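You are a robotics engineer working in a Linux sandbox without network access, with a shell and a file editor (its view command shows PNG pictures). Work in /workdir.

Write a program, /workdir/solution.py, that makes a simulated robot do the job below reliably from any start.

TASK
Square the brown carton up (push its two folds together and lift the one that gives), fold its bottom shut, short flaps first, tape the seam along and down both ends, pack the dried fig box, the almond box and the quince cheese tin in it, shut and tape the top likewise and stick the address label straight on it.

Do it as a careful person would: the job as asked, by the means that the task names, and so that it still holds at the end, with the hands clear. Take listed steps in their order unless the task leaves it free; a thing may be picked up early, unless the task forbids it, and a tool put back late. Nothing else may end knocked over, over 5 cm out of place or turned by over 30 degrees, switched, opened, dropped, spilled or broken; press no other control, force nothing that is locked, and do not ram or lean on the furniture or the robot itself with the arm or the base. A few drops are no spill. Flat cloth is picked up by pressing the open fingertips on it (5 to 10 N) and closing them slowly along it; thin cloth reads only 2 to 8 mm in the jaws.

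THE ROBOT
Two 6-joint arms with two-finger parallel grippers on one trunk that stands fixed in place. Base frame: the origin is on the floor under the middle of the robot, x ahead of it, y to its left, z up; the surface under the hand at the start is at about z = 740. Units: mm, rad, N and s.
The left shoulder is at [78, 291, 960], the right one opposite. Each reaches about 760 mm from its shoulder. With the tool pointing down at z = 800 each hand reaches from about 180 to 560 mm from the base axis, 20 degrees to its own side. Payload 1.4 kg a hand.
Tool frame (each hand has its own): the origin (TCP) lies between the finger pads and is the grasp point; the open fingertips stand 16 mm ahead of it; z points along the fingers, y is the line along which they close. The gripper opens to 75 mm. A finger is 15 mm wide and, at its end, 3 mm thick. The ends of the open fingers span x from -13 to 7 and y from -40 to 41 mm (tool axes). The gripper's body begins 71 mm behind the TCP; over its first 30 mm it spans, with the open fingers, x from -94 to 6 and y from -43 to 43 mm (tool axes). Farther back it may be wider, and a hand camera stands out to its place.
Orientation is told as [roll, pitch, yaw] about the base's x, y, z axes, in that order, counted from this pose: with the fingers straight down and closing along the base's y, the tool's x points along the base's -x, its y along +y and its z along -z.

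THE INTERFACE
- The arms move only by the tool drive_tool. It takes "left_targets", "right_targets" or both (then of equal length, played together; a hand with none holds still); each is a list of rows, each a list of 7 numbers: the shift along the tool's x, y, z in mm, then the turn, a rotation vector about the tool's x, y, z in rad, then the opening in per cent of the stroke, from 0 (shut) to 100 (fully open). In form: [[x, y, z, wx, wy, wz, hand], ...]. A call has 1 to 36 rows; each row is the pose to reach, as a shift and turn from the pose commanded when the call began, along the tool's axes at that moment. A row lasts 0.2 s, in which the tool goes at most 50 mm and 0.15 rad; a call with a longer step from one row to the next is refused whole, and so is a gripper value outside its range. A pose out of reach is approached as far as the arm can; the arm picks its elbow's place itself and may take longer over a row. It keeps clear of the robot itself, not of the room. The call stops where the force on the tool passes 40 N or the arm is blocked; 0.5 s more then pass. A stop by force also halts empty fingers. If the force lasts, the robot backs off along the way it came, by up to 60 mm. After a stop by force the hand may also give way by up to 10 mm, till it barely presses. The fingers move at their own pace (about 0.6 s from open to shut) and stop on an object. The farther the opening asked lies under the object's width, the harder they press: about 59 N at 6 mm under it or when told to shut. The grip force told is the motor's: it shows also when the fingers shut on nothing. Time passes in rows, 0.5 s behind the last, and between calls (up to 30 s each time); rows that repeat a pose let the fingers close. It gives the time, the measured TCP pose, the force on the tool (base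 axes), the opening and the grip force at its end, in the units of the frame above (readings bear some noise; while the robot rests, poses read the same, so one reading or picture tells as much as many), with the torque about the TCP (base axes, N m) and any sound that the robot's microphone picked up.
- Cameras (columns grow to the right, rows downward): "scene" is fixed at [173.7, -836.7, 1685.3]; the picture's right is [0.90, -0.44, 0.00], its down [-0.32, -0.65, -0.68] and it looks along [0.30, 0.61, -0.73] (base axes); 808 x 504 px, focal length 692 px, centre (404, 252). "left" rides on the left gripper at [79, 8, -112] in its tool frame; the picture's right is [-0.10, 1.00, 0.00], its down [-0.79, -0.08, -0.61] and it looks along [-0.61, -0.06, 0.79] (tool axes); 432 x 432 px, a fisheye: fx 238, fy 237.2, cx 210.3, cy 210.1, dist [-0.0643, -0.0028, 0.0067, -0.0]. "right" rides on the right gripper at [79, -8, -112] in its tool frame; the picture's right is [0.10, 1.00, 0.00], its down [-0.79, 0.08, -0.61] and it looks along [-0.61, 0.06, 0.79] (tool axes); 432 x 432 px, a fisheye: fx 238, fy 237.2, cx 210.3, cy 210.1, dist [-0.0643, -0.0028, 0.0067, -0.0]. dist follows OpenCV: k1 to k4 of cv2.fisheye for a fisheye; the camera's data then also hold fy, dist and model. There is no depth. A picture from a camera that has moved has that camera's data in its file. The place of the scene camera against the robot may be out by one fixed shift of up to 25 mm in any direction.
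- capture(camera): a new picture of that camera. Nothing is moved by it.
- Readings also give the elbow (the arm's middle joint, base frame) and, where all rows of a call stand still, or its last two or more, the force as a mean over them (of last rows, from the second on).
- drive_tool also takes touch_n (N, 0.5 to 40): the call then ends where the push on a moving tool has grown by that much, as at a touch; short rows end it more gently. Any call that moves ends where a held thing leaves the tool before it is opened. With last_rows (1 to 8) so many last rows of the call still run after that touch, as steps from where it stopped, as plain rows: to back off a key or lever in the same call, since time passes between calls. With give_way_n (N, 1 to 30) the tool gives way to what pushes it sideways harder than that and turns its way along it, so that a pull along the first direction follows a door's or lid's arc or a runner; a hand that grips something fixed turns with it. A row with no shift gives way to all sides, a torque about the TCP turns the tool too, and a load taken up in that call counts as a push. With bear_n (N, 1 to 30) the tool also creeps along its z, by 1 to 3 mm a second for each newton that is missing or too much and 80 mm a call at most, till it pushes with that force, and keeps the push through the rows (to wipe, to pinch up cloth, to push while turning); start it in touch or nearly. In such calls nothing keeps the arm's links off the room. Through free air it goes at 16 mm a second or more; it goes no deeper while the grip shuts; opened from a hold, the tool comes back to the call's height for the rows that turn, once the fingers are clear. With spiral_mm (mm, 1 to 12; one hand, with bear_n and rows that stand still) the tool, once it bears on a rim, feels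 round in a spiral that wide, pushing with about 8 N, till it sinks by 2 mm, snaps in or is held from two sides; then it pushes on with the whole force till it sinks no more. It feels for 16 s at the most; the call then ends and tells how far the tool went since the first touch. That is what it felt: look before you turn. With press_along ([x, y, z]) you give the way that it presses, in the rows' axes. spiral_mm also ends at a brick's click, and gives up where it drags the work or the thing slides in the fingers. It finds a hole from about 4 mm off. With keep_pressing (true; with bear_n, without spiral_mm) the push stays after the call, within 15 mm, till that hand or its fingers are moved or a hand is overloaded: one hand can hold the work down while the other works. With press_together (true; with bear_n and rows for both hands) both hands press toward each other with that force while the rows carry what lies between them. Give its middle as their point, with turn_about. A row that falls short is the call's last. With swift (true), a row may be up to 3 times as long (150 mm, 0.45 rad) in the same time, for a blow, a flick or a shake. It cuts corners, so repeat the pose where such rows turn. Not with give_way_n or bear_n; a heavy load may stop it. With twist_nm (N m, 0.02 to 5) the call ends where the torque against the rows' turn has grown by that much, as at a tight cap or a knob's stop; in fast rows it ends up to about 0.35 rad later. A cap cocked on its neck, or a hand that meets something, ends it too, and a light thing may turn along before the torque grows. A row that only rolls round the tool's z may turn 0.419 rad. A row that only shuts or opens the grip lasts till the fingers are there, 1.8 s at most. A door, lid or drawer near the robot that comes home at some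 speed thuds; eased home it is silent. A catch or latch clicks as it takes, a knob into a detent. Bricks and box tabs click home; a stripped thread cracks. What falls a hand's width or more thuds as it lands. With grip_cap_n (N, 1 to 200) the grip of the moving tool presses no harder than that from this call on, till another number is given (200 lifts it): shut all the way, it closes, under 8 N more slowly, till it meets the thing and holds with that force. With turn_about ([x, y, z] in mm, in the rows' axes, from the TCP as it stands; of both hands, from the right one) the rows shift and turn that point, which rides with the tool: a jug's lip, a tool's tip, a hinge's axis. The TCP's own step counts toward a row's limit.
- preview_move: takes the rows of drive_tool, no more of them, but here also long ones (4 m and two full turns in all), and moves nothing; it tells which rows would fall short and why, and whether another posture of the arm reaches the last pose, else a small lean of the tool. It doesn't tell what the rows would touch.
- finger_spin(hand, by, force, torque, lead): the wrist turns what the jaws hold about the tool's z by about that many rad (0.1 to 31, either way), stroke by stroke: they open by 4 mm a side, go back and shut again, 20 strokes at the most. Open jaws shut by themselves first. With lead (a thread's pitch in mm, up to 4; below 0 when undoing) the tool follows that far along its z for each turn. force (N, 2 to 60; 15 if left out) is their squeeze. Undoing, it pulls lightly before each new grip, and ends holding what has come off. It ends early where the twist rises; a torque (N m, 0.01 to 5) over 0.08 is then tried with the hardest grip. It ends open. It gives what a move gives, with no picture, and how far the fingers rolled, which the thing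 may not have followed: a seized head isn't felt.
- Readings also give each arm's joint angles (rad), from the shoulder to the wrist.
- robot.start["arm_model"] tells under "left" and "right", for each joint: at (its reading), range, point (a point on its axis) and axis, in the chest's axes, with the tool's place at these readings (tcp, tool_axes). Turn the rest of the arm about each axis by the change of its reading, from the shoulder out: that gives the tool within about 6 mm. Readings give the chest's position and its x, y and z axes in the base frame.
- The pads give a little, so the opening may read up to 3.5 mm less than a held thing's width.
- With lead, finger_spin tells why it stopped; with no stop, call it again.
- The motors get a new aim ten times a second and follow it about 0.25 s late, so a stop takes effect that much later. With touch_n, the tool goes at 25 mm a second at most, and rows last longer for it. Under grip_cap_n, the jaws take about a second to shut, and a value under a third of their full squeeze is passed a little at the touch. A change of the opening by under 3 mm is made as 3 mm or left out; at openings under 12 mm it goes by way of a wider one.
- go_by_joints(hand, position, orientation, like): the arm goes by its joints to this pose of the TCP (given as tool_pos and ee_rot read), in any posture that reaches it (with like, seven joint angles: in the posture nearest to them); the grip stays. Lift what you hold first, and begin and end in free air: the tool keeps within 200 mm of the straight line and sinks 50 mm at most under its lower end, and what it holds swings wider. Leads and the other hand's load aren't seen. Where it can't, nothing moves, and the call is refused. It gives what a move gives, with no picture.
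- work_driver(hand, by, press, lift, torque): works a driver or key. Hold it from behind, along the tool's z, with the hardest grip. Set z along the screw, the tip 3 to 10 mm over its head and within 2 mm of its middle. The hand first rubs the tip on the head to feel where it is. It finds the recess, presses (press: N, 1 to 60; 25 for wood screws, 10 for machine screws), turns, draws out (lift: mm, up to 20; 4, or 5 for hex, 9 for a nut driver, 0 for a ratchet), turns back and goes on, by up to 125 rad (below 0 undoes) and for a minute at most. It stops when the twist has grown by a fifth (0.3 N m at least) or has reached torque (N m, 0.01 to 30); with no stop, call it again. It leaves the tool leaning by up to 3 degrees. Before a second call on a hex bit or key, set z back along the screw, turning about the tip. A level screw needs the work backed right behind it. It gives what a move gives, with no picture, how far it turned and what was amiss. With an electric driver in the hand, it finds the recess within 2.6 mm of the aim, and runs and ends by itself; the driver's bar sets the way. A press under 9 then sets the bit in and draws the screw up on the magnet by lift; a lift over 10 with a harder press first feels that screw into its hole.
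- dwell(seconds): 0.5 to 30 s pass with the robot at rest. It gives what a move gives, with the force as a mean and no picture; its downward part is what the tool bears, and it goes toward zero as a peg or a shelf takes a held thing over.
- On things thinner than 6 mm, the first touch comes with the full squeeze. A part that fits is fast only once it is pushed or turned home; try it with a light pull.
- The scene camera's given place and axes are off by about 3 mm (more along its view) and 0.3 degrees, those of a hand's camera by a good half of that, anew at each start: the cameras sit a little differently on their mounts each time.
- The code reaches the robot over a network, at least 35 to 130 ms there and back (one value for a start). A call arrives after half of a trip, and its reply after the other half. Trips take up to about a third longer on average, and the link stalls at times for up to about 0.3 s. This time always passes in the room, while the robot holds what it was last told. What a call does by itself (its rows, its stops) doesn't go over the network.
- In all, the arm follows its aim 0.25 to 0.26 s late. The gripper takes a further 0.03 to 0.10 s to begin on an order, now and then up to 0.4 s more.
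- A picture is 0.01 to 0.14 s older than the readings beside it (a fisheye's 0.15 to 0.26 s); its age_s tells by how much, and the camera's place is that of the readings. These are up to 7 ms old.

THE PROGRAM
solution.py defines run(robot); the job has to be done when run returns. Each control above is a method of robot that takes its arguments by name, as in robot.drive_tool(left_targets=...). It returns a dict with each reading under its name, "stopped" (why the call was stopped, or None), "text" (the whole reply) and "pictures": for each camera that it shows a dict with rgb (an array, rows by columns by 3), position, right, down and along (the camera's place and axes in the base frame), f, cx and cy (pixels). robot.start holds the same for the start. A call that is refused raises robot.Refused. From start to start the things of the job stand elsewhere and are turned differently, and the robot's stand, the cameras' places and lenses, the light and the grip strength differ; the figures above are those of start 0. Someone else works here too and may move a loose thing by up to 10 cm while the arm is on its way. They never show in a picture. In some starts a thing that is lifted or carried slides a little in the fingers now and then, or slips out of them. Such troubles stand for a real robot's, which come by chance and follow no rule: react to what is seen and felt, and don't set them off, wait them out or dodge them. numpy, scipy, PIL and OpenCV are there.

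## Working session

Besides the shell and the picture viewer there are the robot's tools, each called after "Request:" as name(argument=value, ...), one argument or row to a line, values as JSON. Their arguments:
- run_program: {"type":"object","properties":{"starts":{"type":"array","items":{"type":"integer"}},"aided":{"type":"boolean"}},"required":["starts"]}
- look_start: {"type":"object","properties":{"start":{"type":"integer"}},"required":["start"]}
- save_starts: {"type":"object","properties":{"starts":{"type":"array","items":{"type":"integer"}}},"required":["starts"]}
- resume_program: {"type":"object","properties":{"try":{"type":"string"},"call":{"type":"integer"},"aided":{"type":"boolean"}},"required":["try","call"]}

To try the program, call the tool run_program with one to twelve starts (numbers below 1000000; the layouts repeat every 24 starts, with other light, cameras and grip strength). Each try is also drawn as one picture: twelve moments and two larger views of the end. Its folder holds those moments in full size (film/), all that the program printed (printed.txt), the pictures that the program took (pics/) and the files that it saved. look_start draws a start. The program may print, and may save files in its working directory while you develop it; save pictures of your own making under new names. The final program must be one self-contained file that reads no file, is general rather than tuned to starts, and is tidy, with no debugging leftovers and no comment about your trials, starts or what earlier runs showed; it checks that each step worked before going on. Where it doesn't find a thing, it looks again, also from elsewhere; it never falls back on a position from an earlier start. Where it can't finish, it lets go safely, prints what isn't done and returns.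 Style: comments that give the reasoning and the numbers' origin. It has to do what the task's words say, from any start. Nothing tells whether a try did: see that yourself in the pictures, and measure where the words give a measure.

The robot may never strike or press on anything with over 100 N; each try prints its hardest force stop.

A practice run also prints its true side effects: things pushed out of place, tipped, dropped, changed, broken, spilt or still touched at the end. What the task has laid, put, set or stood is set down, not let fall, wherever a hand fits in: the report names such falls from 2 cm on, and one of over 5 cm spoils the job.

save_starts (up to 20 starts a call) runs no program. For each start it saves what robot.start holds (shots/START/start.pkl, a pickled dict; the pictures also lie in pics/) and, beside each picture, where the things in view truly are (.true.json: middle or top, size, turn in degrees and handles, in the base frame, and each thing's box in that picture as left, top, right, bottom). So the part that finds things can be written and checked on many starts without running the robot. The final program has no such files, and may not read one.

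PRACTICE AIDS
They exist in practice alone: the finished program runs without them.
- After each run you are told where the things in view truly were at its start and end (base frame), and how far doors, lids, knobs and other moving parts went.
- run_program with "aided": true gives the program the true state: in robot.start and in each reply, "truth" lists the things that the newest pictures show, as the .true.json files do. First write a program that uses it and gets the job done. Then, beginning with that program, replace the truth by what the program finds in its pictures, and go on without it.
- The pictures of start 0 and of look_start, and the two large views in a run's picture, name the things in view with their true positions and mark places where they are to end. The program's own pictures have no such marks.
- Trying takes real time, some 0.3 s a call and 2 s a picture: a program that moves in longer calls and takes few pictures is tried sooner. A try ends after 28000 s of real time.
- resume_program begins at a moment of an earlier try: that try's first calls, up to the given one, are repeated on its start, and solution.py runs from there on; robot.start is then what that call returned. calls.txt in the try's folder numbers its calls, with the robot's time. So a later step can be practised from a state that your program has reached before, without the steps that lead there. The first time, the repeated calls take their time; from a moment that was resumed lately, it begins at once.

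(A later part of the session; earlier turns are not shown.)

```bash
cd /workdir && cat src/e_find.py src/f_look.py
```

```text
# ---------------------------------------------------------------- finding things

GOODS = {'fig': vec(100, 52, 36), 'almond': vec(85, 50, 34), 'tin': vec(52, 52, 44)}
LABEL = vec(114, 76, 0.2)


def ring(radius, height, count=36):
    out = Rz(np.arange(count) * 2 * np.pi / count)
    return out[..., 0] * radius + Z * height, out[..., 1] * radius * 2 * np.pi / count, []


def lines(*corners):
    """The edge points of a run of straight lines."""
    legs = [(a, b, int(norm(b - a) / 7)) for a, b in zip(corners, corners[1:])]
    return (np.vstack([a + np.outer((np.arange(n) + 0.5) / n, b - a) for a, b, n in legs]),
            np.vstack([np.tile((b - a) / n, (n, 1)) for a, b, n in legs]), [])


def solid(centre, size):
    return box_shape([Box(centre, np.eye(3), size)])


def joined(*shapes):
    points, tangents, solids = zip(*shapes)
    return np.vstack(points), np.vstack(tangents), sum(solids, [])


def placed(shape, p, R):
    return p + shape[0] @ R.T, shape[1] @ R.T, [Box(p + R @ b.centre, R @ b.R, 2 * b.half) for b in shape[2]]


class Kind:
    """A thing's colour and outline in its own frame, the height of that frame as it stands, and the room it takes."""

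    def __init__(self, colour, shape, height, turn, room):
        self.colour, self.shape, self.height, self.turn, self.room = colour, shape, TABLE + height, turn, room


# Sizes as measured in the pictures. `turn` is how far each way a thing has to be turned to try all its poses. The
# label's x points from its free end into the feeder; the gun's frame lies in its hub, with x to its front and z up.
KINDS = {
    'fig': Kind('purple', solid(NOTHING, GOODS['fig']), 18, SQUARE, (NOTHING, GOODS['fig'])),
    'almond': Kind('green', solid(NOTHING, GOODS['almond']), 17, SQUARE, (NOTHING, GOODS['almond'])),
    'tin': Kind('yellow', ring(26, 22, 24), 22, 0, (NOTHING, GOODS['tin'])),
    'label': Kind('white', lines(*(LABEL * (x, y, 0) / 2 for x, y in ((1, 1), (1, -1), (-1, -1), (-1, 1), (1, 1)))),
                  75, SQUARE, (vec(14, 0, -36), (144, 120, 78))),
    'gun': Kind('red', joined(ring(37.5, 25), solid(vec(-125, -27, 0), (127, 21, 24))), 29, np.pi,
                (vec(-36.5, -10.5, 0), (310, 130, 58))),
    'leaflet': Kind('white', lines(vec(45, 210, 90), vec(0, 210, 0), vec(0, -210, 0), vec(45, -210, 90)), 1, 0.7,
                    (vec(97, 0, 132), (194, 420, 266))),
}


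class Thing(Box):
    """The room that a thing on the table takes up, with the place p and the yaw of its own frame."""

    def __init__(self, name, p, yaw):
        centre, size = KINDS[name].room
        super().__init__(p + Rz(yaw) @ centre, Rz(yaw), size)
        self.name, self.p, self.yaw = name, p, yaw

    def at(self, p, yaw):
        return Thing(self.name, p, yaw)


def fit_thing(picture, name, p, R, spread=(6, 6, 1.5, 0.005, 0.005, 0.12), blur=4.0):
    kind = KINDS[name]
    fit = refine(picture, kind.colour, lambda x: placed(kind.shape, p + x[:3], rot(x[3:]) @ R), np.zeros(6), spread, blur)
    fit.pose = p + fit.x[:3], rot(fit.x[3:]) @ R
    return fit


def guesses(picture, name):
    """Poses of a thing on the table that roughly explain the patches of its colour."""
    kind = KINDS[name]
    if name == 'leaflet':     # it runs into the wall's white, so all of the table's back is searched
        starts = [(vec(750, 0, kind.height), 260, 20)]
    else:
        top = kind.height + kind.shape[0][:, 2].mean()
        patches = [picture.onto(outline[::3, 0], top) for outline in picture.blobs(kind.colour)[:8]]
        starts = [(vec(*patch.mean(0)[:2], kind.height), 15, 5) for patch in patches
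                  if 30 < np.ptp(patch, axis=0).max() < 190 and norm(patch.mean(0)[:2]) < 1000][:4]
    return [(p + vec(*x[:2], 0), Rz(x[2])) for p, reach, step in starts
            for x in sweep(picture, kind.colour, placed(kind.shape, p, np.eye(3)), p, reach, kind.turn, step, 2)]


def locate(pictures, name, last=None):
    """The thing where the pictures agree best, or None. last is where it was seen before."""
    kind = KINDS[name]
    known = [(vec(*last.p[:2], kind.height), last.R)] if last else []
    fits = [fit_thing(picture, name, *pose, blur=5) for picture in pictures for pose in known + guesses(picture, name)]
    enough = len(kind.shape[0]) * (0.1 if kind.shape[2] else 0.3)       # a solid hides two thirds of its edges
    fits = [fit for fit in fits if fit.matched > enough and fit.share > (0.5 if last else 0.6)]
    if not fits:
        return None
    agree = lambda a: [b for b in fits if norm(a.pose[0] - b.pose[0]) < 15]
    best = max(max(map(agree, fits), key=lambda group: sum(fit.score for fit in group)), key=lambda fit: fit.score)
    p, yaw = best.pose[0], heading(best.pose[1][:, 0])
    return Thing(name, p, yaw if name == 'gun' else wrap(yaw, np.pi))


def lying_flat(xy, yaw):
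    """At yaw 0 the fold that gives is on the right, and the flaps of the end UP point to the robot."""
    return Carton(vec(*xy, TABLE + BOARD + SHORT / 2 * np.sin(FLAT)), Rz(yaw) @ Ry(-SQUARE), FLAT)


def fit_carton(picture, c, spread, blur=4.0):
    """spread: shift and turn, then the skew and the four upper flaps if they are to be fitted too."""
    def changed(x):
        x = np.r_[x, np.zeros(11 - len(x))]
        return Carton(c.p + x[:3], rot(x[3:6]) @ c.R, c.skew + x[6],
                      {**c.flaps, **{(UP, w): c.flaps[UP, w] + a for w, a in zip(WALLS, x[7:])}}, c.taped)

    fit = refine(picture, 'brown', lambda x: box_shape(changed(x).boxes()), np.zeros(len(spread)), spread, blur)
    fit.carton = changed(fit.x)
    return fit


def search_carton(picture, c, reach, turn, step, spread, count=3):
    """The best fit among the poses that a grid around c suggests."""
    grid = sweep(picture, 'brown', box_shape(c.boxes()), c.p, reach, turn, step, count)
    blur = 0.6 * step * picture.data['f'] / norm(c.p - picture.p)
    return max((fit_carton(picture, c.but(p=c.p + vec(*x[:2], 0), R=Rz(x[2]) @ c.R), spread, max(blur, 3)) for x in grid),
               key=lambda fit: fit.score)


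def swing(sightings, wall):
    """The angle of this upper flap that best fits the pictures, each of which comes with the carton as it shows it."""
    def score(picture, c, angle):
        points, tangents, flap = box_shape([c.bent(wall, angle).panels()[UP, wall]])
        seen = visible(picture, 'brown', points, tangents, c.boxes([(UP, wall)]) + flap)
        uv, normal, weight = picture.trace(points[seen], tangents[seen])
        return weight @ (np.exp(-picture.misses('brown', uv, normal)[1] / 8) - 0.35) - 2 * abs(angle - c.flaps[UP, wall])

    return max(np.arange(-15, 160, 3) * DEG, key=lambda angle: sum(score(*sighting, angle) for sighting in sightings))


def refit(picture, c):
    return fit_carton(picture, c, np.multiply(leeway(c, 0.06, 0.06), 0.6), 3)


def leeway(c, skew, flaps):
    """How far the carton may be off when it was last seen or set down. A shut or flat one keeps its shape."""
    rigid = min(c.flaps[UP, w] for w in WALLS) > 85 * DEG or c.skew < 2 * FLAT
    return [6, 6, 2, 0.012, 0.012, 0.04] + ([] if rigid else [skew] + [flaps] * 4)


def best_fit(picture, shapes, give, reach, turn, step):
    """The best fit of these shapes. If that is poor, the carton may have been moved, and a grid around it is tried."""
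    fit = max((fit_carton(picture, k, leeway(k, *give), 6) for k in shapes), key=lambda fit: fit.score)
    if fit.share < 0.72:
        wide = max((search_carton(picture, k, reach, turn, step, leeway(k, *give)) for k in shapes[:1] + shapes[2::3]),
                   key=lambda fit: fit.score)
        fit = wide if wide.score > 1.15 * max(fit.score, 0) + 5 else fit
    return fit


def carton_near(picture, c):
    """The carton in a close view, or None if it is not about where and as it was."""
    fit = best_fit(picture, [c.levelled()], (0.015, 0.03), 42, 0.15, 7)
    return fit if fit.matched > 50 and fit.share > 0.5 else None


def carton_in(picture, c, flaps=()):
    """The carton in a view of all of it, up to 11 cm from c, or None. The named flaps may stand at any angle."""
    c, shapes = c.levelled(), []
    if max(c.flaps.values()) < 60 * DEG:      # till a flap is folded in, nothing holds it square
        shapes = ([c.but(skew=skew * DEG) for skew in (72, 84, 96)] if c.R[2, 2] > 0.7 else
                  [c.raised(skew * DEG) for skew in (2, 25, 45, 65, 85)])
    fit = best_fit(picture, [c] + shapes, (0.07, 0.06), 110, 0.6, 10)
    for wall in flaps:
        fit = refit(picture, fit.carton.bent(wall, swing([(picture, fit.carton)], wall)))
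    return fit if fit.matched > 60 and fit.share > 0.52 else None


# ---------------------------------------------------------------- calibration

# How far the readings are out, as found on the flat carton: joints, the arm's base, the camera's mount. The last
# row is what no such constant explains, and differs from posture to posture.
ERRORS = np.r_[vec(0.8, 0.8, 0.8, 4, 1.8, 1.8) * DEG, [10] * 3, [1.5] * 3, [0.2 * DEG] * 3]
SCATTER = vec(0.1, 0.12, 0.12, 0.2, 0.15, 0.12) * DEG
ROUGH = vec(15, 15, 15, 0.07, 0.07, 0.07)


CELL = 10
CELLS = np.moveaxis(np.mgrid[100:900:CELL, -900:900:CELL, TABLE:TABLE + 1], 0, -1)[:, :, 0]


def plan_view(pictures, colour):
    """For each cell of the table: the pictures that show this colour there, less those that show another."""
    votes = np.zeros(CELLS.shape[:2], np.float32)
    for picture in pictures:
        pixels = picture.pixels(picture.project(CELLS))
        steep = np.linalg.norm(CELLS - picture.p, axis=-1) < 3 * (picture.p[2] - TABLE)
        votes += (2.0 * picture.mask(colour)[pixels] - 1) * picture.free[pixels] * steep
    return votes


def flat_guess(pictures):
    """The flat carton's outline laid over the plan view where it covers most card."""
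    votes, best = np.clip(plan_view(pictures, 'card'), -1, 1), []
    near = np.moveaxis(np.mgrid[-23:24, -23:24, 0:1], 0, -1)[:, :, 0] * CELL
    for yaw in np.arange(0, 180, 5) * DEG:
        inside = Box(NOTHING, Rz(yaw), (2 * RIM, LONG + SHORT, 1)).distance(near) < 0
        cover = cv2.filter2D(votes, -1, inside.astype(np.float32), borderType=cv2.BORDER_CONSTANT)
        best.append((cover.max(), yaw, CELLS.reshape(-1, 3)[cover.argmax()]))
    cover, yaw, p = max(best, key=lambda item: item[0])
    return lying_flat(p[:2], yaw) if cover > 200 else None


def table_top(pictures):
    """The robot stands square to the table, so its edges are where the rows and columns of wooden cells end."""
    wood = plan_view(pictures, 'wood') > 1
    x = CELLS[wood.sum(1) > 25, 0, 0]
    y = CELLS[0, wood[CELLS[:, 0, 0] < 600].sum(0) > 6, 1]
    return Box(((x.min() + 1000) / 2, (y.min() + y.max()) / 2, TABLE), np.eye(3), (1000 - x.min(), np.ptp(y), 2000))


def good(fits):
    return [(picture, fit) for picture, fit in fits if fit.matched > 50 and fit.share > 0.5]


def calibrate(arms, sightings):
    """Finds both arms' reading errors from the flat carton's seeming poses. Returns it, and each picture's misfit."""
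    whiten = []
    for picture, fit in sightings:
        _, _, points, turns = chain(picture.hand, picture.reading)
        moves = np.c_[np.cross(turns, fit.carton.p - points), turns].T * SCATTER
        whiten.append(np.linalg.inv(np.linalg.cholesky(
            fit.covariance + moves @ moves.T + np.diag([0.5] * 3 + [3e-6] * 3))))
    first = max(sightings, key=lambda sighting: sighting[1].score)[1].carton

    def unpack(x):
        errors = {h: np.split(e * ERRORS, (6, 9)) for h, e in zip(HANDS, x[:30].reshape(2, 15))}
        return errors, lying_flat(first.p[:2] + 30 * x[30:32], first.yaw + 0.1 * x[32])

    def misfit(x):
        errors, c = unpack(x)
        rows = []
        for (picture, fit), W in zip(sightings, whiten):
            p, R = picture.place(*errors[picture.hand])
            turn = picture.R @ R.T
            rows.append(W @ np.r_[picture.p + turn @ (c.p - p) - fit.carton.p, cv2.Rodrigues(turn @ c.R @ fit.carton.R.T)[0][:, 0]])
        return np.array(rows)

    x, trust = np.zeros(33), np.ones((len(sightings), 1))
    for _ in range(3):        # a picture that was fitted wrongly loses its weight
        x = least_squares(lambda x: np.r_[(misfit(x) * trust).ravel(), x[:30]], x, max_nfev=4).x
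        off = np.sqrt((misfit(x) ** 2).mean(1, keepdims=True))
        trust = 1 / (1 + (off / max(2 * np.median(off), 2)) ** 2)
    errors, c = unpack(x)
    for hand in HANDS:
        arms[hand].offset, arms[hand].shift, arms[hand].eye = errors[hand]
    return c, off[:, 0]


def calibrate_on_carton(arms, pictures):
    """Calibrates both arms on the flat carton and returns it, or None if a hand has not seen enough of it."""
    guess = {h: flat_guess([picture for picture in pictures if picture.hand == h]) for h in HANDS}
    if None in guess.values():
        return None
    # Only the slots between its flaps tell one end from the other, so all pictures decide that together.
    yaw = {h: guess['right'].yaw + wrap(guess[h].yaw - guess['right'].yaw, np.pi) for h in HANDS}
    twins = [[(picture, search_carton(picture, lying_flat(guess[picture.hand].p[:2], yaw[picture.hand] + turn),
                                      40, 0.1, 10, ROUGH, 2)) for picture in pictures] for turn in (0, np.pi)]
    sightings = good(max(twins, key=lambda fits: sum(max(fit.score, 0) for _, fit in fits)))
    for spread in (ROUGH / 4, None):
        if min(sum(picture.hand == h for picture, _ in sightings) for h in HANDS) < 3:
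            return None
        c, off = calibrate(arms, sightings)
        for picture in pictures:
            picture.p, picture.R = picture.place(picture.arm.offset, picture.arm.shift, picture.arm.eye)
        if spread is not None:
            sightings = good([(picture, fit_carton(picture, c, spread, 5)) for picture in pictures])
    return c if np.median(off) < 2 else None


# ---------------------------------------------------------------- looking

# Postures that see the table's middle with each joint at widely different angles, which tells their errors apart.
# The last one looks at the arm's own side.
SURVEY = np.array([[0.81, 0.85, 0.87, 1.3, 1.89, 0.57], [0.05, -0.24, 2.65, 0.05, 0.96, 1.11],
                   [0.08, 0.9, 1.1, 1.32, 0.95, 1.65], [0.13, 0.53, 1.26, 1.32, 0.96, -1.5],
                   [1.04, 0.29, 2.01, 0.54, 2.02, -1.7], [1.14, 0.45, 1.91, 1.12, 2.49, -0.48],
                   [-0.15, 0.0, 1.75, 1.0, 1.5, 0.0]])
OWNER = {'fig': 'left', 'almond': 'left', 'label': 'left', 'leaflet': 'right', 'tin': 'right', 'gun': 'right'}


def snap(rig, hand, of_held=False):
    """A picture from where the hand is. What the hands hold is masked out, unless the picture is of that."""
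    arm, data = rig.arm[hand], rig.robot.capture(camera=hand)['pictures'][hand]
    R = camera_axes(data) @ arm.fixing[1].T
    reading = ik(hand, data['position'] - R @ arm.fixing[0], R)[0] - PLAY * arm.sense
    balls = [(*arm_balls(h, rig.posture(h), rig.opening(h), None if of_held else rig.arm[h].held), rig.arm[h].shift) for h in HANDS]
    return Picture(data, arm, reading, (np.vstack([c + shift for c, _, shift in balls]), np.concatenate([r for _, r, _ in balls])))


def aim_camera(rig, hand, target, side, distance):
    """Points a hand's camera at the target, from as near to this side and distance as the arm allows."""
    # The fingers fill the lower half of the picture, so the target is put 20 degrees above its middle.
    arm, sight = rig.arm[hand], vec(-np.sin(18 * DEG), 0, np.cos(18 * DEG))
    wish = axes(-unit(side), Z + 0.3 * unit(mount(hand) - target) * vec(1, 1, 0))
    gap = arm.gap if arm.width else OPEN

    def plan(a, b, roll, scale):
        ray = wish @ rot(vec(a, b, 0)) @ Rz(roll)
        R = ray @ axes(sight, X).T
        return [to(target - ray[:, 2] * distance * scale - R @ arm.fixing[0], R, gap)]

    options = [(np.hypot(a, b) / 120 + abs(roll) / 900 + abs(scale - 1), a * DEG, b * DEG, roll * DEG, scale)
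               for a, b, roll, scale in product(range(-45, 46, 15), range(-45, 46, 15), range(-180, 180, 45), (1, 0.8, 1.2))]
    rig.travel(hand, *plan(*rig.choose(hand, options, plan, rig.room(), gap, room=25)[1]))
    rig.wait(0.5)


def view(rig, hand, *target):
    aim_camera(rig, hand, *target)
    return snap(rig, hand)


def survey(rig):
    """Calibrates the arms and finds everything. Till then the hands keep above 90 mm and away from the back."""
    rig.things = {'low': Box((600, 0, TABLE), np.eye(3), (900, 1400, 180)), 'back': Box((900, 0, 800), np.eye(3), (520, 1400, 460))}
    rig.travel('left', to(*fk('left', SURVEY[-1])))
    for aside in (0, 0.2, -0.2):
        pictures = []
        for hand in ('right', 'left'):
            for q in SURVEY:
                rig.travel(hand, to(*rig.arm[hand].pose(q + vec(aside, 0, 0, 0, 0, 0)), OPEN))
                rig.wait(0.5)
                pictures.append(snap(rig, hand))
            rig.arm[hand].wood = np.median([picture.table_colour() for picture in pictures[-len(SURVEY):]], 0)
        rig.carton = calibrate_on_carton(rig.arm, pictures)
        for hand in HANDS:
            rig.arm[hand].aim = rig.at(hand)
        if rig.carton:
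            break
    else:
        raise GiveUp('the flat carton was not found')
    rig.table = table_top(pictures)
    found = {name: locate([picture for picture in pictures if picture.hand == OWNER[name]], name) for name in KINDS}
    for name in KINDS:
        found[name] = found[name] or locate([picture for picture in pictures if picture.hand != OWNER[name]], name)
        if not found[name] and name != 'leaflet':
            found[name] = search(rig, OWNER[name], name, vec(480, 300 * SIDE[OWNER[name]], TABLE))
    found['leaflet'] = found['leaflet'] or rig.things['back']
    rig.things = found


def search(rig, hand, name, near):
    """Looks for a thing from above this place, then over the rest of the table."""
    side = SIDE[hand]
    for target in (near, vec(400, 400 * side, TABLE), vec(620, 300 * side, TABLE), vec(480, 0, TABLE)):
        thing = locate([view(rig, hand, target, vec(-0.3, 0, 1), 290)], name)
        if thing:
            return thing
    raise GiveUp(f'the {name} was not found')


def find(rig, hand, name):
    """Finds a thing anew from where the hand is. The step begins again if it no longer lies as planned for."""
    last = rig.things[name]
    thing = locate([snap(rig, hand)], name, last)
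    if not thing:
        way = to(*rig.arm[hand].aim, rig.arm[hand].gap)
        thing = search(rig, hand, name, last.p)
    else:
        way = None
    turn = 0 if name == 'tin' else wrap(thing.yaw - last.yaw, 2 * np.pi if name == 'gun' else np.pi)
    rig.things[name] = thing.at(thing.p, last.yaw + turn)
    if norm(thing.p - last.p) > 20 or abs(turn) > 12 * DEG:
        raise Retry(f'the {name} keeps being moved')
    if way:
        rig.come(hand, way)
    return rig.things[name]


def look(rig, hand):
    """Finds the carton anew. A flap that is seen face on does not show its angle, so bent flaps take two views.

    A lid that was pressed shut is either held by tape or has sprung open again; the first view, from an end, tells.
    """
    c, sightings, flaps = rig.carton, [], sorted(rig.touched - {'lid'})
    states = [c.sealed(), c.sprung()] if 'lid' in rig.touched else [c]
    for side in (vec(-0.45, 0.8 * SIDE[hand], 0.75), vec(-0.7, 0.1 * SIDE[hand], 1), vec(0, SIDE[hand], 0.7)):
        picture = view(rig, hand, c.p + 20 * Z, side, 360)
        fits = [fit for fit in (carton_in(picture, k, flaps) for k in states) if fit]
        fit = max(fits, key=lambda fit: fit.share) if fits else astray(picture, c)
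        if fit:
            rig.carton = fit.carton
            sightings.append((picture, fit.carton.but(flaps=c.flaps)))
        if len(sightings) > bool(flaps):
            break
    if not sightings:
        raise GiveUp('the carton was not found again')
    for wall in flaps:
        rig.carton = rig.carton.bent(wall, swing(sightings, wall))
    for picture, k in sightings[::-1] if flaps else ():
        rig.carton = refit(picture, k.but(flaps=rig.carton.flaps)).carton
    rig.touched = set()
    return rig.carton


def astray(picture, c):
    """The carton in a picture if it has been pushed far off or has tipped over a long side, or None."""
    spread = [6, 6, 2, 0.012, 0.012, 0.04]
    turned = [c.but(R=c.R @ Ry(turn)).levelled() for turn in (0, SQUARE, -SQUARE, np.pi)]
    fit = max((search_carton(picture, k, 200, 0.7, 12, spread) for k in turned), key=lambda fit: fit.score)
    return fit if fit.matched > 60 and fit.share > 0.65 else None


def confirm(rig, hand):
    """The last look before a touch, from where the hand is: its camera then errs as its fingertips do.

    The step begins again if the carton no longer stands as planned for.
    """
    before, way = rig.carton, to(*rig.arm[hand].aim, rig.arm[hand].gap)
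    fit = carton_near(snap(rig, hand), before)
    c = rig.carton = fit.carton if fit else look(rig, hand)
    if norm(c.p - before.p) > 20 or norm(rotvec(c.R @ before.R.T)) > 8 * DEG:
        raise Retry('the carton keeps being moved')
    if not fit:
        rig.come(hand, way)
    return c
```

```bash
cd /workdir && cat src/g_start.py
```

```text
# ---------------------------------------------------------------- making room

# The carton is worked on in the middle, where both hands reach; nothing loose stays here.
WORK_ZONE = Box((480, -75, TABLE), np.eye(3), (400, 490, 400))
FIXED = ('label', 'leaflet', 'gun')       # what is not set aside for the carton; the gun is parked before


def outline(boxes):
    return np.vstack([box_shape([box])[0][::3] for box in boxes])


def crowding(points, boxes, room):
    """0 if the points keep this far off all boxes, 1 if they touch one, and more if they lie in it."""
    return max(0.0, 1 - min(box.distance(points).min() for box in boxes) / room)


def overhang(rig, points, margin):
    return max(0.0, 1 + rig.table.distance(points).max() / margin)


def grip_on(size, pitch, off, tilt=0.0):
    """The hand's pose in the frame of a box or tin: across its width, with the tips 16 mm below its top."""
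    R = Rx(tilt) @ axes(vec(np.sin(pitch), 0, -np.cos(pitch)), X)
    return vec(off, 0, size[2] / 2 - 16) - R @ TIP, R


def on_thing(thing, grip, above=0.0, gap=None):
    return to(thing.p + thing.R @ grip[0] + Z * above, thing.R @ grip[1], gap)


def down_to(thing, grip):
    return [on_thing(thing, grip, 70), on_thing(thing, grip)]


def carry(rig, hand, name, grip):
    """Tells the arm what it holds: its width, its weight, and balls that cover it."""
    arm, inside = rig.arm[hand], lambda p: (p - grip[0]) @ grip[1]
    if name == 'gun':
        balls, arm.width, arm.load, arm.spot = GUN_BALLS, HANDLE_WIDTH, (4.3, inside(vec(0, -15, 0))), inside(ROLLER)
    else:
        x, y, r = GOODS[name] / 2
        balls = np.array([(a, b, 0, r + 2) for a in np.linspace(r - x, x - r, 4) for b in (r - y, y - r)])
        arm.width, arm.load = 2 * y, (1.5, inside(NOTHING))
    arm.holding, arm.grip, arm.held = name, grip, np.c_[inside(balls[:, :3]), balls[:, 3]]


def measure_grip(rig, hand):
    """Sees how the held thing lies in the hand now: between flat jaws it can slide two ways and pivot."""
    arm = rig.arm[hand]
    name, (place, turn) = arm.holding, arm.grip
    rig.check_grip(hand, name)
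    colour = 'brown' if name in ('gun', 'tin') else KINDS[name].colour        # in the hand's shade, yellow looks brown
    shape = ROLL if name == 'gun' else KINDS[name].shape
    picture = snap(rig, hand, True)
    p, R = arm.pose(picture.reading + arm.offset)

    def seen(x):
        own = R @ rot(vec(0, x[3], 0)) @ turn.T
        return placed(shape, p + R @ x[:3] - own @ place, own)

    fits = [refine(picture, colour, seen, (slide, 0, 0, 0), (6, 1.5, 3, 0.08), 12) for slide in (0, -12, 12, -24, 24)]
    fit = max(fits, key=lambda fit: fit.score)
    if fit.share > 0.7 and fit.matched > 9:
        turn = turn @ rot(vec(0, -fit.x[3], 0))
        carry(rig, hand, name, (place - turn @ fit.x[:3], turn))


def has_slid(arm, grip):
    """Whether the held thing lies more than 12 mm or 14 degrees off this grip."""
    return arm.holding and (norm(arm.grip[0] - grip[0]) > 12 or norm(rotvec(arm.grip[1] @ grip[1].T)) > 14 * DEG)


def opening_for(name):
    return 50 if name == 'gun' else OPEN


def take(rig, hand, name, grip):
    """Lifts a thing off the table. The card boxes and the tin get half the grip that the gun needs."""
    rig.rest(OTHER[hand])
    rig.come(hand, on_thing(rig.things[name], grip, 70, opening_for(name)))
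    thing = find(rig, hand, name)
    rig.move(hand, on_thing(thing, grip, 45), on_thing(thing, grip), speed=12, hold=1)
    rig.grip(hand, 0, 200 if name == 'gun' else 30)
    carry(rig, hand, name, grip)
    try:
        rig.check_grip(hand, name)
    except Retry:
        rig.arm[hand].empty()
        rig.grip(hand, opening_for(name))
        rig.move(hand, on_thing(thing, grip, 70), speed=12)
        raise
    rig.homes.setdefault(name, thing)
    rig.move(hand, on_thing(thing, grip, 40), speed=10, hold=1)
    rig.check_grip(hand, name)


def put(rig, hand, thing):
    """Sets the held thing down where `thing` says. The arm takes off its weight before the fingers open."""
    rig.come(hand, on_thing(thing, rig.arm[hand].grip, 40))
    measure_grip(rig, hand)
    grip = rig.arm[hand].grip
    rig.move(hand, on_thing(thing, grip, 25), on_thing(thing, grip, 1), speed=7)
    rig.arm[hand].empty()
    rig.move(hand, to(), hold=1)
    rig.grip(hand, opening_for(thing.name))
    rig.things[thing.name] = thing
    rig.move(hand, on_thing(thing, grip, 70), speed=20)


def put_back(rig, hand):
    """Empties a hand that trouble has left holding something."""
    if rig.arm[hand].holding in rig.things:
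        put(rig, hand, rig.things[rig.arm[hand].holding])


def both_ends(thing):
    """A box looks the same from both ends, a tin from all sides."""
    return [thing.at(thing.p, thing.yaw + turn * DEG) for turn in range(0, 360, 20 if thing.name == 'tin' else 180)]


def pull_out(rig, name):
    """Slides one of the goods away from what hems it in, under the shut fingertips."""
    hand, thing, others = OWNER[name], rig.things[name], rig.room([name])
    points, top = outline([thing]), thing.p + Z * GOODS[name][2] / 2
    by = min((level(a * DEG) * far for a, far in product(range(0, 360, 15), (30, 50, 70, 90))),
             key=lambda by: sum(crowding(points + by * t, others, 45 * t) for t in (0.3, 0.6, 1))
             + overhang(rig, points + by, 15) + norm(by) / 300)

    def ways(R):
        stages = [(0, 50, None), (0, 8, None), (0, 0, None), (0, -1, -6 * Z), (1, -1, -6 * Z + 2.5 * unit(by)), (1, 0, NOTHING), (1, 50, None)]
        return [tip_at(top + by * t + Z * height, R, TIP_END, 0, push) for t, height, push in stages]

    options = [(np.hypot(a, b) / 100, rot(vec(a, b, 0) * DEG) @ Rz(roll * DEG) @ DOWN)
               for a, b, roll in product((0, -10, 10, -20, 20), (0, -10, 10, -20, 20), range(-180, 180, 30))]
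    rig.arm[hand].spot = TIP_END
    R, = rig.choose(hand, options, ways, others, 0, room=12, other=False)[1]
    rig.rest(OTHER[hand])
    rig.come(hand, ways(R)[0])
    top += (find(rig, hand, name).p - thing.p) * (1, 1, 0)
    rig.move(hand, *ways(R)[1:], speed=6, hold=1)
    rig.things[name] = thing.at(thing.p + by, thing.yaw)
    rig.things[name] = search(rig, hand, name, thing.p + by)


def easiest_grip(rig, name):
    """The grip on one of the goods that leaves the hand most room, 3 mm at least. It is not lifted from under the label."""
    for _ in range(3):
        options = [(abs(pitch) / 150 + abs(off) / 200 + abs(tilt) / 40, thing, grip_on(GOODS[name], pitch * DEG, off, tilt * DEG))
                   for thing, pitch, off, tilt in product(both_ends(rig.things[name]), (0, -15, 15, -30), (0, -20, 20), (0, -10, 10))
                   if name != 'tin' or not (off or tilt)]
        share, (rig.things[name], grip) = rig.choose(OWNER[name], options, down_to, rig.room([name]), OPEN, other=False)
        if share > 3 / 8 and not crowding(outline([rig.things[name]]), [rig.things['label']], 5):
            return grip
        pull_out(rig, name)
    raise GiveUp(f'the hand has no room to take the {name}')


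@persistent
def set_aside(rig, name, keep_out):
    """Moves one of the goods, unless it lies outside these boxes and so that the hand can take it for packing."""
    hand, packing = OWNER[name], packing_grip(name)
    put_back(rig, hand)
    others, now = rig.room([name]), rig.things[name]
    fixed = [box for key, box in rig.things.items() if key != name]

    def cost(thing):
        points = outline([thing])
        return crowding(points, keep_out, 20) + crowding(points, fixed, 45) / 2 + overhang(rig, points, 15)

    if cost(now) < 0.3 and rig.choose(hand, [(0, t) for t in both_ends(now)], lambda t: down_to(t, packing), others, OPEN,
                                      other=False)[0] > 0.7:
        return
    grip, options = easiest_grip(rig, name), []
    for x, y, turn in product(range(290, 541, 25), range(210, 621, 25), (-60, -30, 0, 30, 60)):
        p = vec(x, y * SIDE[hand], KINDS[name].height)
        thing = now.at(p, heading(mount(hand) - p) + turn * DEG)
        options.append((cost(thing) + norm(p - now.p) / 3000 + abs(turn) / 1000, thing))
    place, = rig.choose(hand, options, lambda t: down_to(t, packing) + down_to(t, grip), others, OPEN, other=False)[1]
    take(rig, hand, name, grip)
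    put(rig, hand, place)


# ---------------------------------------------------------------- squaring the carton up

def flat_room(c):
    """The room that squaring takes: the carton flat, and with its left wall rising and leaning over."""
    return [box for skew in (FLAT, SQUARE, 135 * DEG) for box in c.raised(skew).boxes()]


def flat_place(rig):
    """Where the flat carton is squared: its flaps' edge on the table, in reach of both hands, off the fixed things."""
    fixed = [rig.things[name] for name in FIXED]
    points = outline(flat_room(lying_flat((0, 0), 0)))[::2]

    def cost(x, y):
        moved = points + vec(x, y, 0)
        return (crowding(moved, fixed, 30) + overhang(rig, moved[moved[:, 2] < TABLE + 5], 12)
                + np.hypot(x - 470, y + 120) / 400)

    return vec(*min(product(range(450, 511, 10), range(-200, -79, 10)), key=lambda xy: cost(*xy))), 0.0


def sliding_way(rig, place):
    """The carton's middle and yaw on its way to a place, by a bend that keeps it off the fixed things.

    It only turns with the hand while it slides by some 4 mm a degree, so a way that is too short gets loops.
    """
    c, fixed = rig.carton, [STAND] + [rig.things[name] for name in FIXED]
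    rim = (outline(c.boxes())[::2] - c.p) @ Rz(c.yaw)
    shift, turn, radius = vec(*place[0] - c.p[:2], 0), wrap(place[1] - c.yaw), 24
    loops = max(int(np.ceil((4.2 * abs(turn) / DEG - norm(shift) - 15) / (2 * np.pi * radius))), 0)

    def poses(bend):
        return [(c.p + shift * t + bend * np.sin(np.pi * t) + radius * (level(2 * np.pi * loops * t) - X), c.yaw + turn * t)
                for t in np.linspace(0, 1, 7 + 10 * loops)]

    def cost(bend):
        return norm(bend) / 200 + 7 * np.mean([crowding(p + rim @ Rz(yaw).T, fixed, 20) for p, yaw in poses(bend)])

    return poses(min((vec(x, y, 0) for x, y in product((0, -20, -40, -60), (0, -30, 30))), key=cost))


@persistent
def drag(rig, place):
    """Slides the flat or shut carton with one open hand on it: the tips grip three times as well as the table does."""
    def ways(spot, roll, lean, *stages):
        R = Rz(roll) @ DOWN @ Ry(-lean)
        return [tip_at(p + Rz(yaw) @ spot + Z * height, Rz(yaw) @ R, TIP, OPEN, push) for (p, yaw), height, push in stages]

    flat = rig.carton.skew < 30 * DEG
    spots = ([vec(x, y, BOARD + SHORT / 2 * np.sin(FLAT)) for x, y in product((0, -45, 45), (-25, -75))] if flat else
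             [vec(0, y, LID) for y in (-25, 25)])
    # The carton stays some 4 degrees behind the hand's turn.
    beyond = lambda: (place[0], place[1] + np.clip(wrap(place[1] - rig.carton.yaw), -4 * DEG, 4 * DEG))
    path = sliding_way(rig, beyond())
    options = [(norm(spot[:2] - (0, -25)) / 400 + lean / 100, spot, roll * DEG, lean * DEG)
               for spot, roll, lean in product(spots, range(-180, 180, 30), (0, 12, 24))]
    plan = lambda *o: ways(*o, (path[0], 60, None), (path[-1], 60, None), *[(pose, 0, -10 * Z) for pose in path[::2]])
    plans = {h: rig.choose(h, options, plan, list(rig.things.values()), OPEN, other=False) for h in HANDS}
    hand = 'right' if plans['right'][0] > plans['left'][0] - 0.2 else 'left'
    how = plans[hand][1]
    put_back(rig, hand)
    rig.rest(OTHER[hand])
    rig.come(hand, *ways(*how, (path[0], 60, None)))
    confirm(rig, hand)
    path = sliding_way(rig, beyond())
    rig.move(hand, *ways(*how, (path[0], 10, None)), speed=15)
    rig.move(hand, *ways(*how, (path[0], 0, None), (path[0], -1, -10 * Z)), speed=4)
    # The table's friction, 0.27 of the 13 N on it, is pushed for in advance: the soft wrist would trail by 15 mm.
    drags = [(b, -1, -10 * Z + 3 * (b[0] - a[0]) / max(norm(b[0] - a[0]), 8)) for a, b in zip(path, path[1:])]
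    rig.move(hand, *ways(*how, *drags), speed=8, turn=0.05, hold=1)
    rig.carton = rig.carton.moved(*place)
    rig.move(hand, *ways(*how, (path[-1], 0, NOTHING), (path[-1], 60, None)), speed=15, hold=1)
    look(rig, hand)


def stands_at(c, place, within):
    """Whether the carton is within so many mm of the place, and a quarter as many degrees."""
    return norm(c.p[:2] - place[0]) < within and abs(wrap(c.yaw - place[1])) < within * 0.25 * DEG


def slide(rig, place, within):
    for _ in range(6):
        if not stands_at(rig.carton, place, within):
            drag(rig, place)


@persistent
def square(rig, place):
    """Opens the flat carton. Its creases are too stiff for a push between the folds alone, so the left hand pins the
    lower layer while the right one lifts the fold that gives and pushes it toward the other.

    The walls spring back by 55 degrees, so they are taken to their stop at 135.
    """
    def frame():
        """Origin on the lower wall's inner face, at the fold that stays; x away, y left, z up."""
        c = rig.carton
        A = c.R @ Ry(SQUARE)
        return c.wall('near')[0] + A @ vec(0, LONG / 2, BOARD / 2), A

    # The long flap below stands out 3.5 mm beyond the short one on it. The shut tips' far corner goes onto that lip.
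    corner, heel = vec(-3, 2.5, 16), vec(-3, -14.5, 16)

    def pin(ahead, height, lean, push=None):
        p, A = frame()
        R = A @ axes(vec(np.sin(lean), 0, -np.cos(lean)), Y)
        return tip_at(p + A @ vec(ahead - RIM, -120, height), R, corner, 0, None if push is None else A @ push)

    def fold(angle, radius, out, push, lean, swing):
        """The fingers, 25 mm apart, take the fold between them and swing so that the camera passes the left hand."""
        (p, A), late = frame(), np.clip(angle / (60 * DEG) - 1, 0, 1)
        R = A @ Rz(20 * DEG * late + swing) @ Rx(lean) @ Rz(-25 * DEG * late) @ DOWN
        outward = vec(0, -np.cos(angle), np.sin(angle))
        return tip_at(p + A @ (vec(-110, -LONG, -out) + radius * outward), R, heel, 25, -push * A @ outward)

    if rig.carton.skew < 30 * DEG:
        slide(rig, place, 18)
    # While the fold lies low it would slip off the slanting finger, but for the push toward the other fold.
    first = rig.carton.skew - FLAT
    arc = [(a, 141 if a < 100 * DEG else 136, 3.5, np.interp(a / DEG, [20, 55], [3.5, 0]))
           for a in np.arange(first + 5 * DEG, 137 * DEG, 5 * DEG)]
    things = list(rig.things.values())
    rig.arm['left'].spot, rig.arm['right'].spot = corner, heel
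    lean, = rig.choose('left', [(abs(a - 40) / 50, a * DEG) for a in (30, 35, 40, 45)],
                       lambda a: [pin(0, 50, a), pin(0, 12, a, -14 * Z)], things, 0, room=5, other=False)[1]
    options = [(abs(a - 35) / 50 + abs(b) / 60, a * DEG, b * DEG) for a, b in product((25, 35, 45), range(-20, 21, 10))]
    how = rig.choose('right', options, lambda *o: [fold(first, 162, -8, 0, *o)] + [fold(*a, *o) for a in arc[2::4]],
                     things, 25, other=[pin(4, 0, lean, -14 * Z)])[1]
    rig.come('right', fold(first, 162, -70, 0, *how))
    confirm(rig, 'right')
    rig.move('right', fold(first, 162, -8, 0, *how), speed=12)
    seen = rig.carton
    rig.come('left', pin(-8, 40, lean))
    confirm(rig, 'left')
    # The tips come in level with the upper layer's edge and go 3 mm too far: they or the carton give way.
    rig.move('left', pin(-8, 4.5, lean), speed=8)
    rig.settle('left')
    rig.move('left', pin(6.5, 4.5, lean), speed=3, hold=1)
    rig.move('left', pin(5, 0, lean), pin(4, -0.5, lean, vec(2, 0, -14)), speed=2, hold=1)
    rig.carton = seen
    rig.move('right', fold(first, 158, 5.5, 0, *how), fold(first, 143, 5.5, 0, *how), fold(first, 141, 5, 3.5, *how), speed=3, hold=1)
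    rig.move('right', *[fold(*a, *how) for a in arc[:7]], speed=4)
    rig.move('right', *[fold(*a, *how) for a in arc[6:]], speed=8, hold=2)
    rig.wait(30)              # a crease that is held bent springs back less
    rig.move('right', *[fold(a * DEG, 136, 3.5, 0, *how) for a in range(130, 80, -5)], speed=10)
    A = frame()[1]
    rig.shift('right', A @ vec(0, -15, 50), speed=12)
    rig.carton = seen.raised(80 * DEG)
    rig.move('left', to(push=NOTHING), to(rig.arm['left'].aim[0] + A @ vec(-8, 0, 55)), speed=12, hold=1)
    for hand in HANDS:
        rig.arm[hand].spot = TIP
    if look(rig, 'right').skew < 62 * DEG:
        raise Retry('the carton does not stay square')


@persistent
def stand_up(rig, xy, yaw):
    """Lifts the lying carton by its upper long flap and stands it on its other end. The flap hardly bends."""
    goal = standing(xy, yaw, False).but(skew=rig.carton.skew)

    def ways(side, tilt, lean, off):
        # A level hand is too near the shoulder, so it comes slanting down and the carton tips up into the grip.
        c = rig.carton
        start, end = (flap_hold(k, 'far', side, -3 * DEG, lean, off) for k in (c, goal))
        R0 = flap_hold(c, 'far', side, -tilt, lean, off)[1]
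        corners = (np.vstack([box.corners() for box in c.boxes()]) - start[0]) @ start[1]
        path = [to(start[0] + c.R[:, 2] * 48, R0, 50), to(start[0], R0), to(start[0] + 8 * Z, R0), to(start[0] + 58 * Z, R0)]
        for t in np.linspace(0, 1, 9)[1:]:
            p, R = start[0] + (end[0] - start[0]) * t, R0 @ rot(rotvec(R0.T @ end[1]) * t)
            path.append(to(vec(*p[:2], TABLE + 28 - (corners @ R[2]).min()), R))
        return path + [end, flap_hold(goal, 'far', side, 0, lean, off)]

    options = lambda hand: [(abs(tilt - 22) / 60 + abs(lean - 52) / 100 + abs(off - 40) / 300, SIDE[hand], tilt * DEG, lean * DEG, off)
                            for tilt, lean, off in product((20, 25, 30, 35), range(40, 77, 6), (10, 40, 70))]
    plans = {h: rig.choose(h, options(h), ways, list(rig.things.values()), 50, other=False) for h in HANDS}
    hand = max(HANDS, key=lambda h: plans[h][0])
    how = plans[hand][1]
    rig.arm[hand].spot = NOTHING
    rig.rest(OTHER[hand])
    rig.come(hand, ways(*how)[0])
    confirm(rig, hand)
    path = ways(*how)
    rig.move(hand, path[1], speed=10)
    grip_flap(rig, hand, to(path[2][0], gap=0))
    rig.move(hand, *path[3:-2], speed=12, turn=0.08, hold=1)
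    rig.carton = goal
    rig.move(hand, *path[-2:], speed=5, turn=0.06, hold=1)
    leave_flap(rig, hand)
    look(rig, hand)


def open_carton(rig):
    """Clears the middle of the table, brings the flat carton there, squares it up and stands it bottom up."""
    park_gun(rig)
    place = flat_place(rig)
    swept = [Box(p, Rz(yaw), (2 * RIM + 30, LONG + SHORT + 30, 200)) for p, yaw in sliding_way(rig, place)]
    fold = Box(vec(*place[0] - (110, 185), TABLE), np.eye(3), (120, 90, 200))       # where the right hand comes down
    for name in sorted(GOODS, key=lambda name: -rig.things['label'].distance(rig.things[name].p)):
        set_aside(rig, name, swept + [WORK_ZONE, fold])
    square(rig, place)
    stand_up(rig, *BOTTOM)
```

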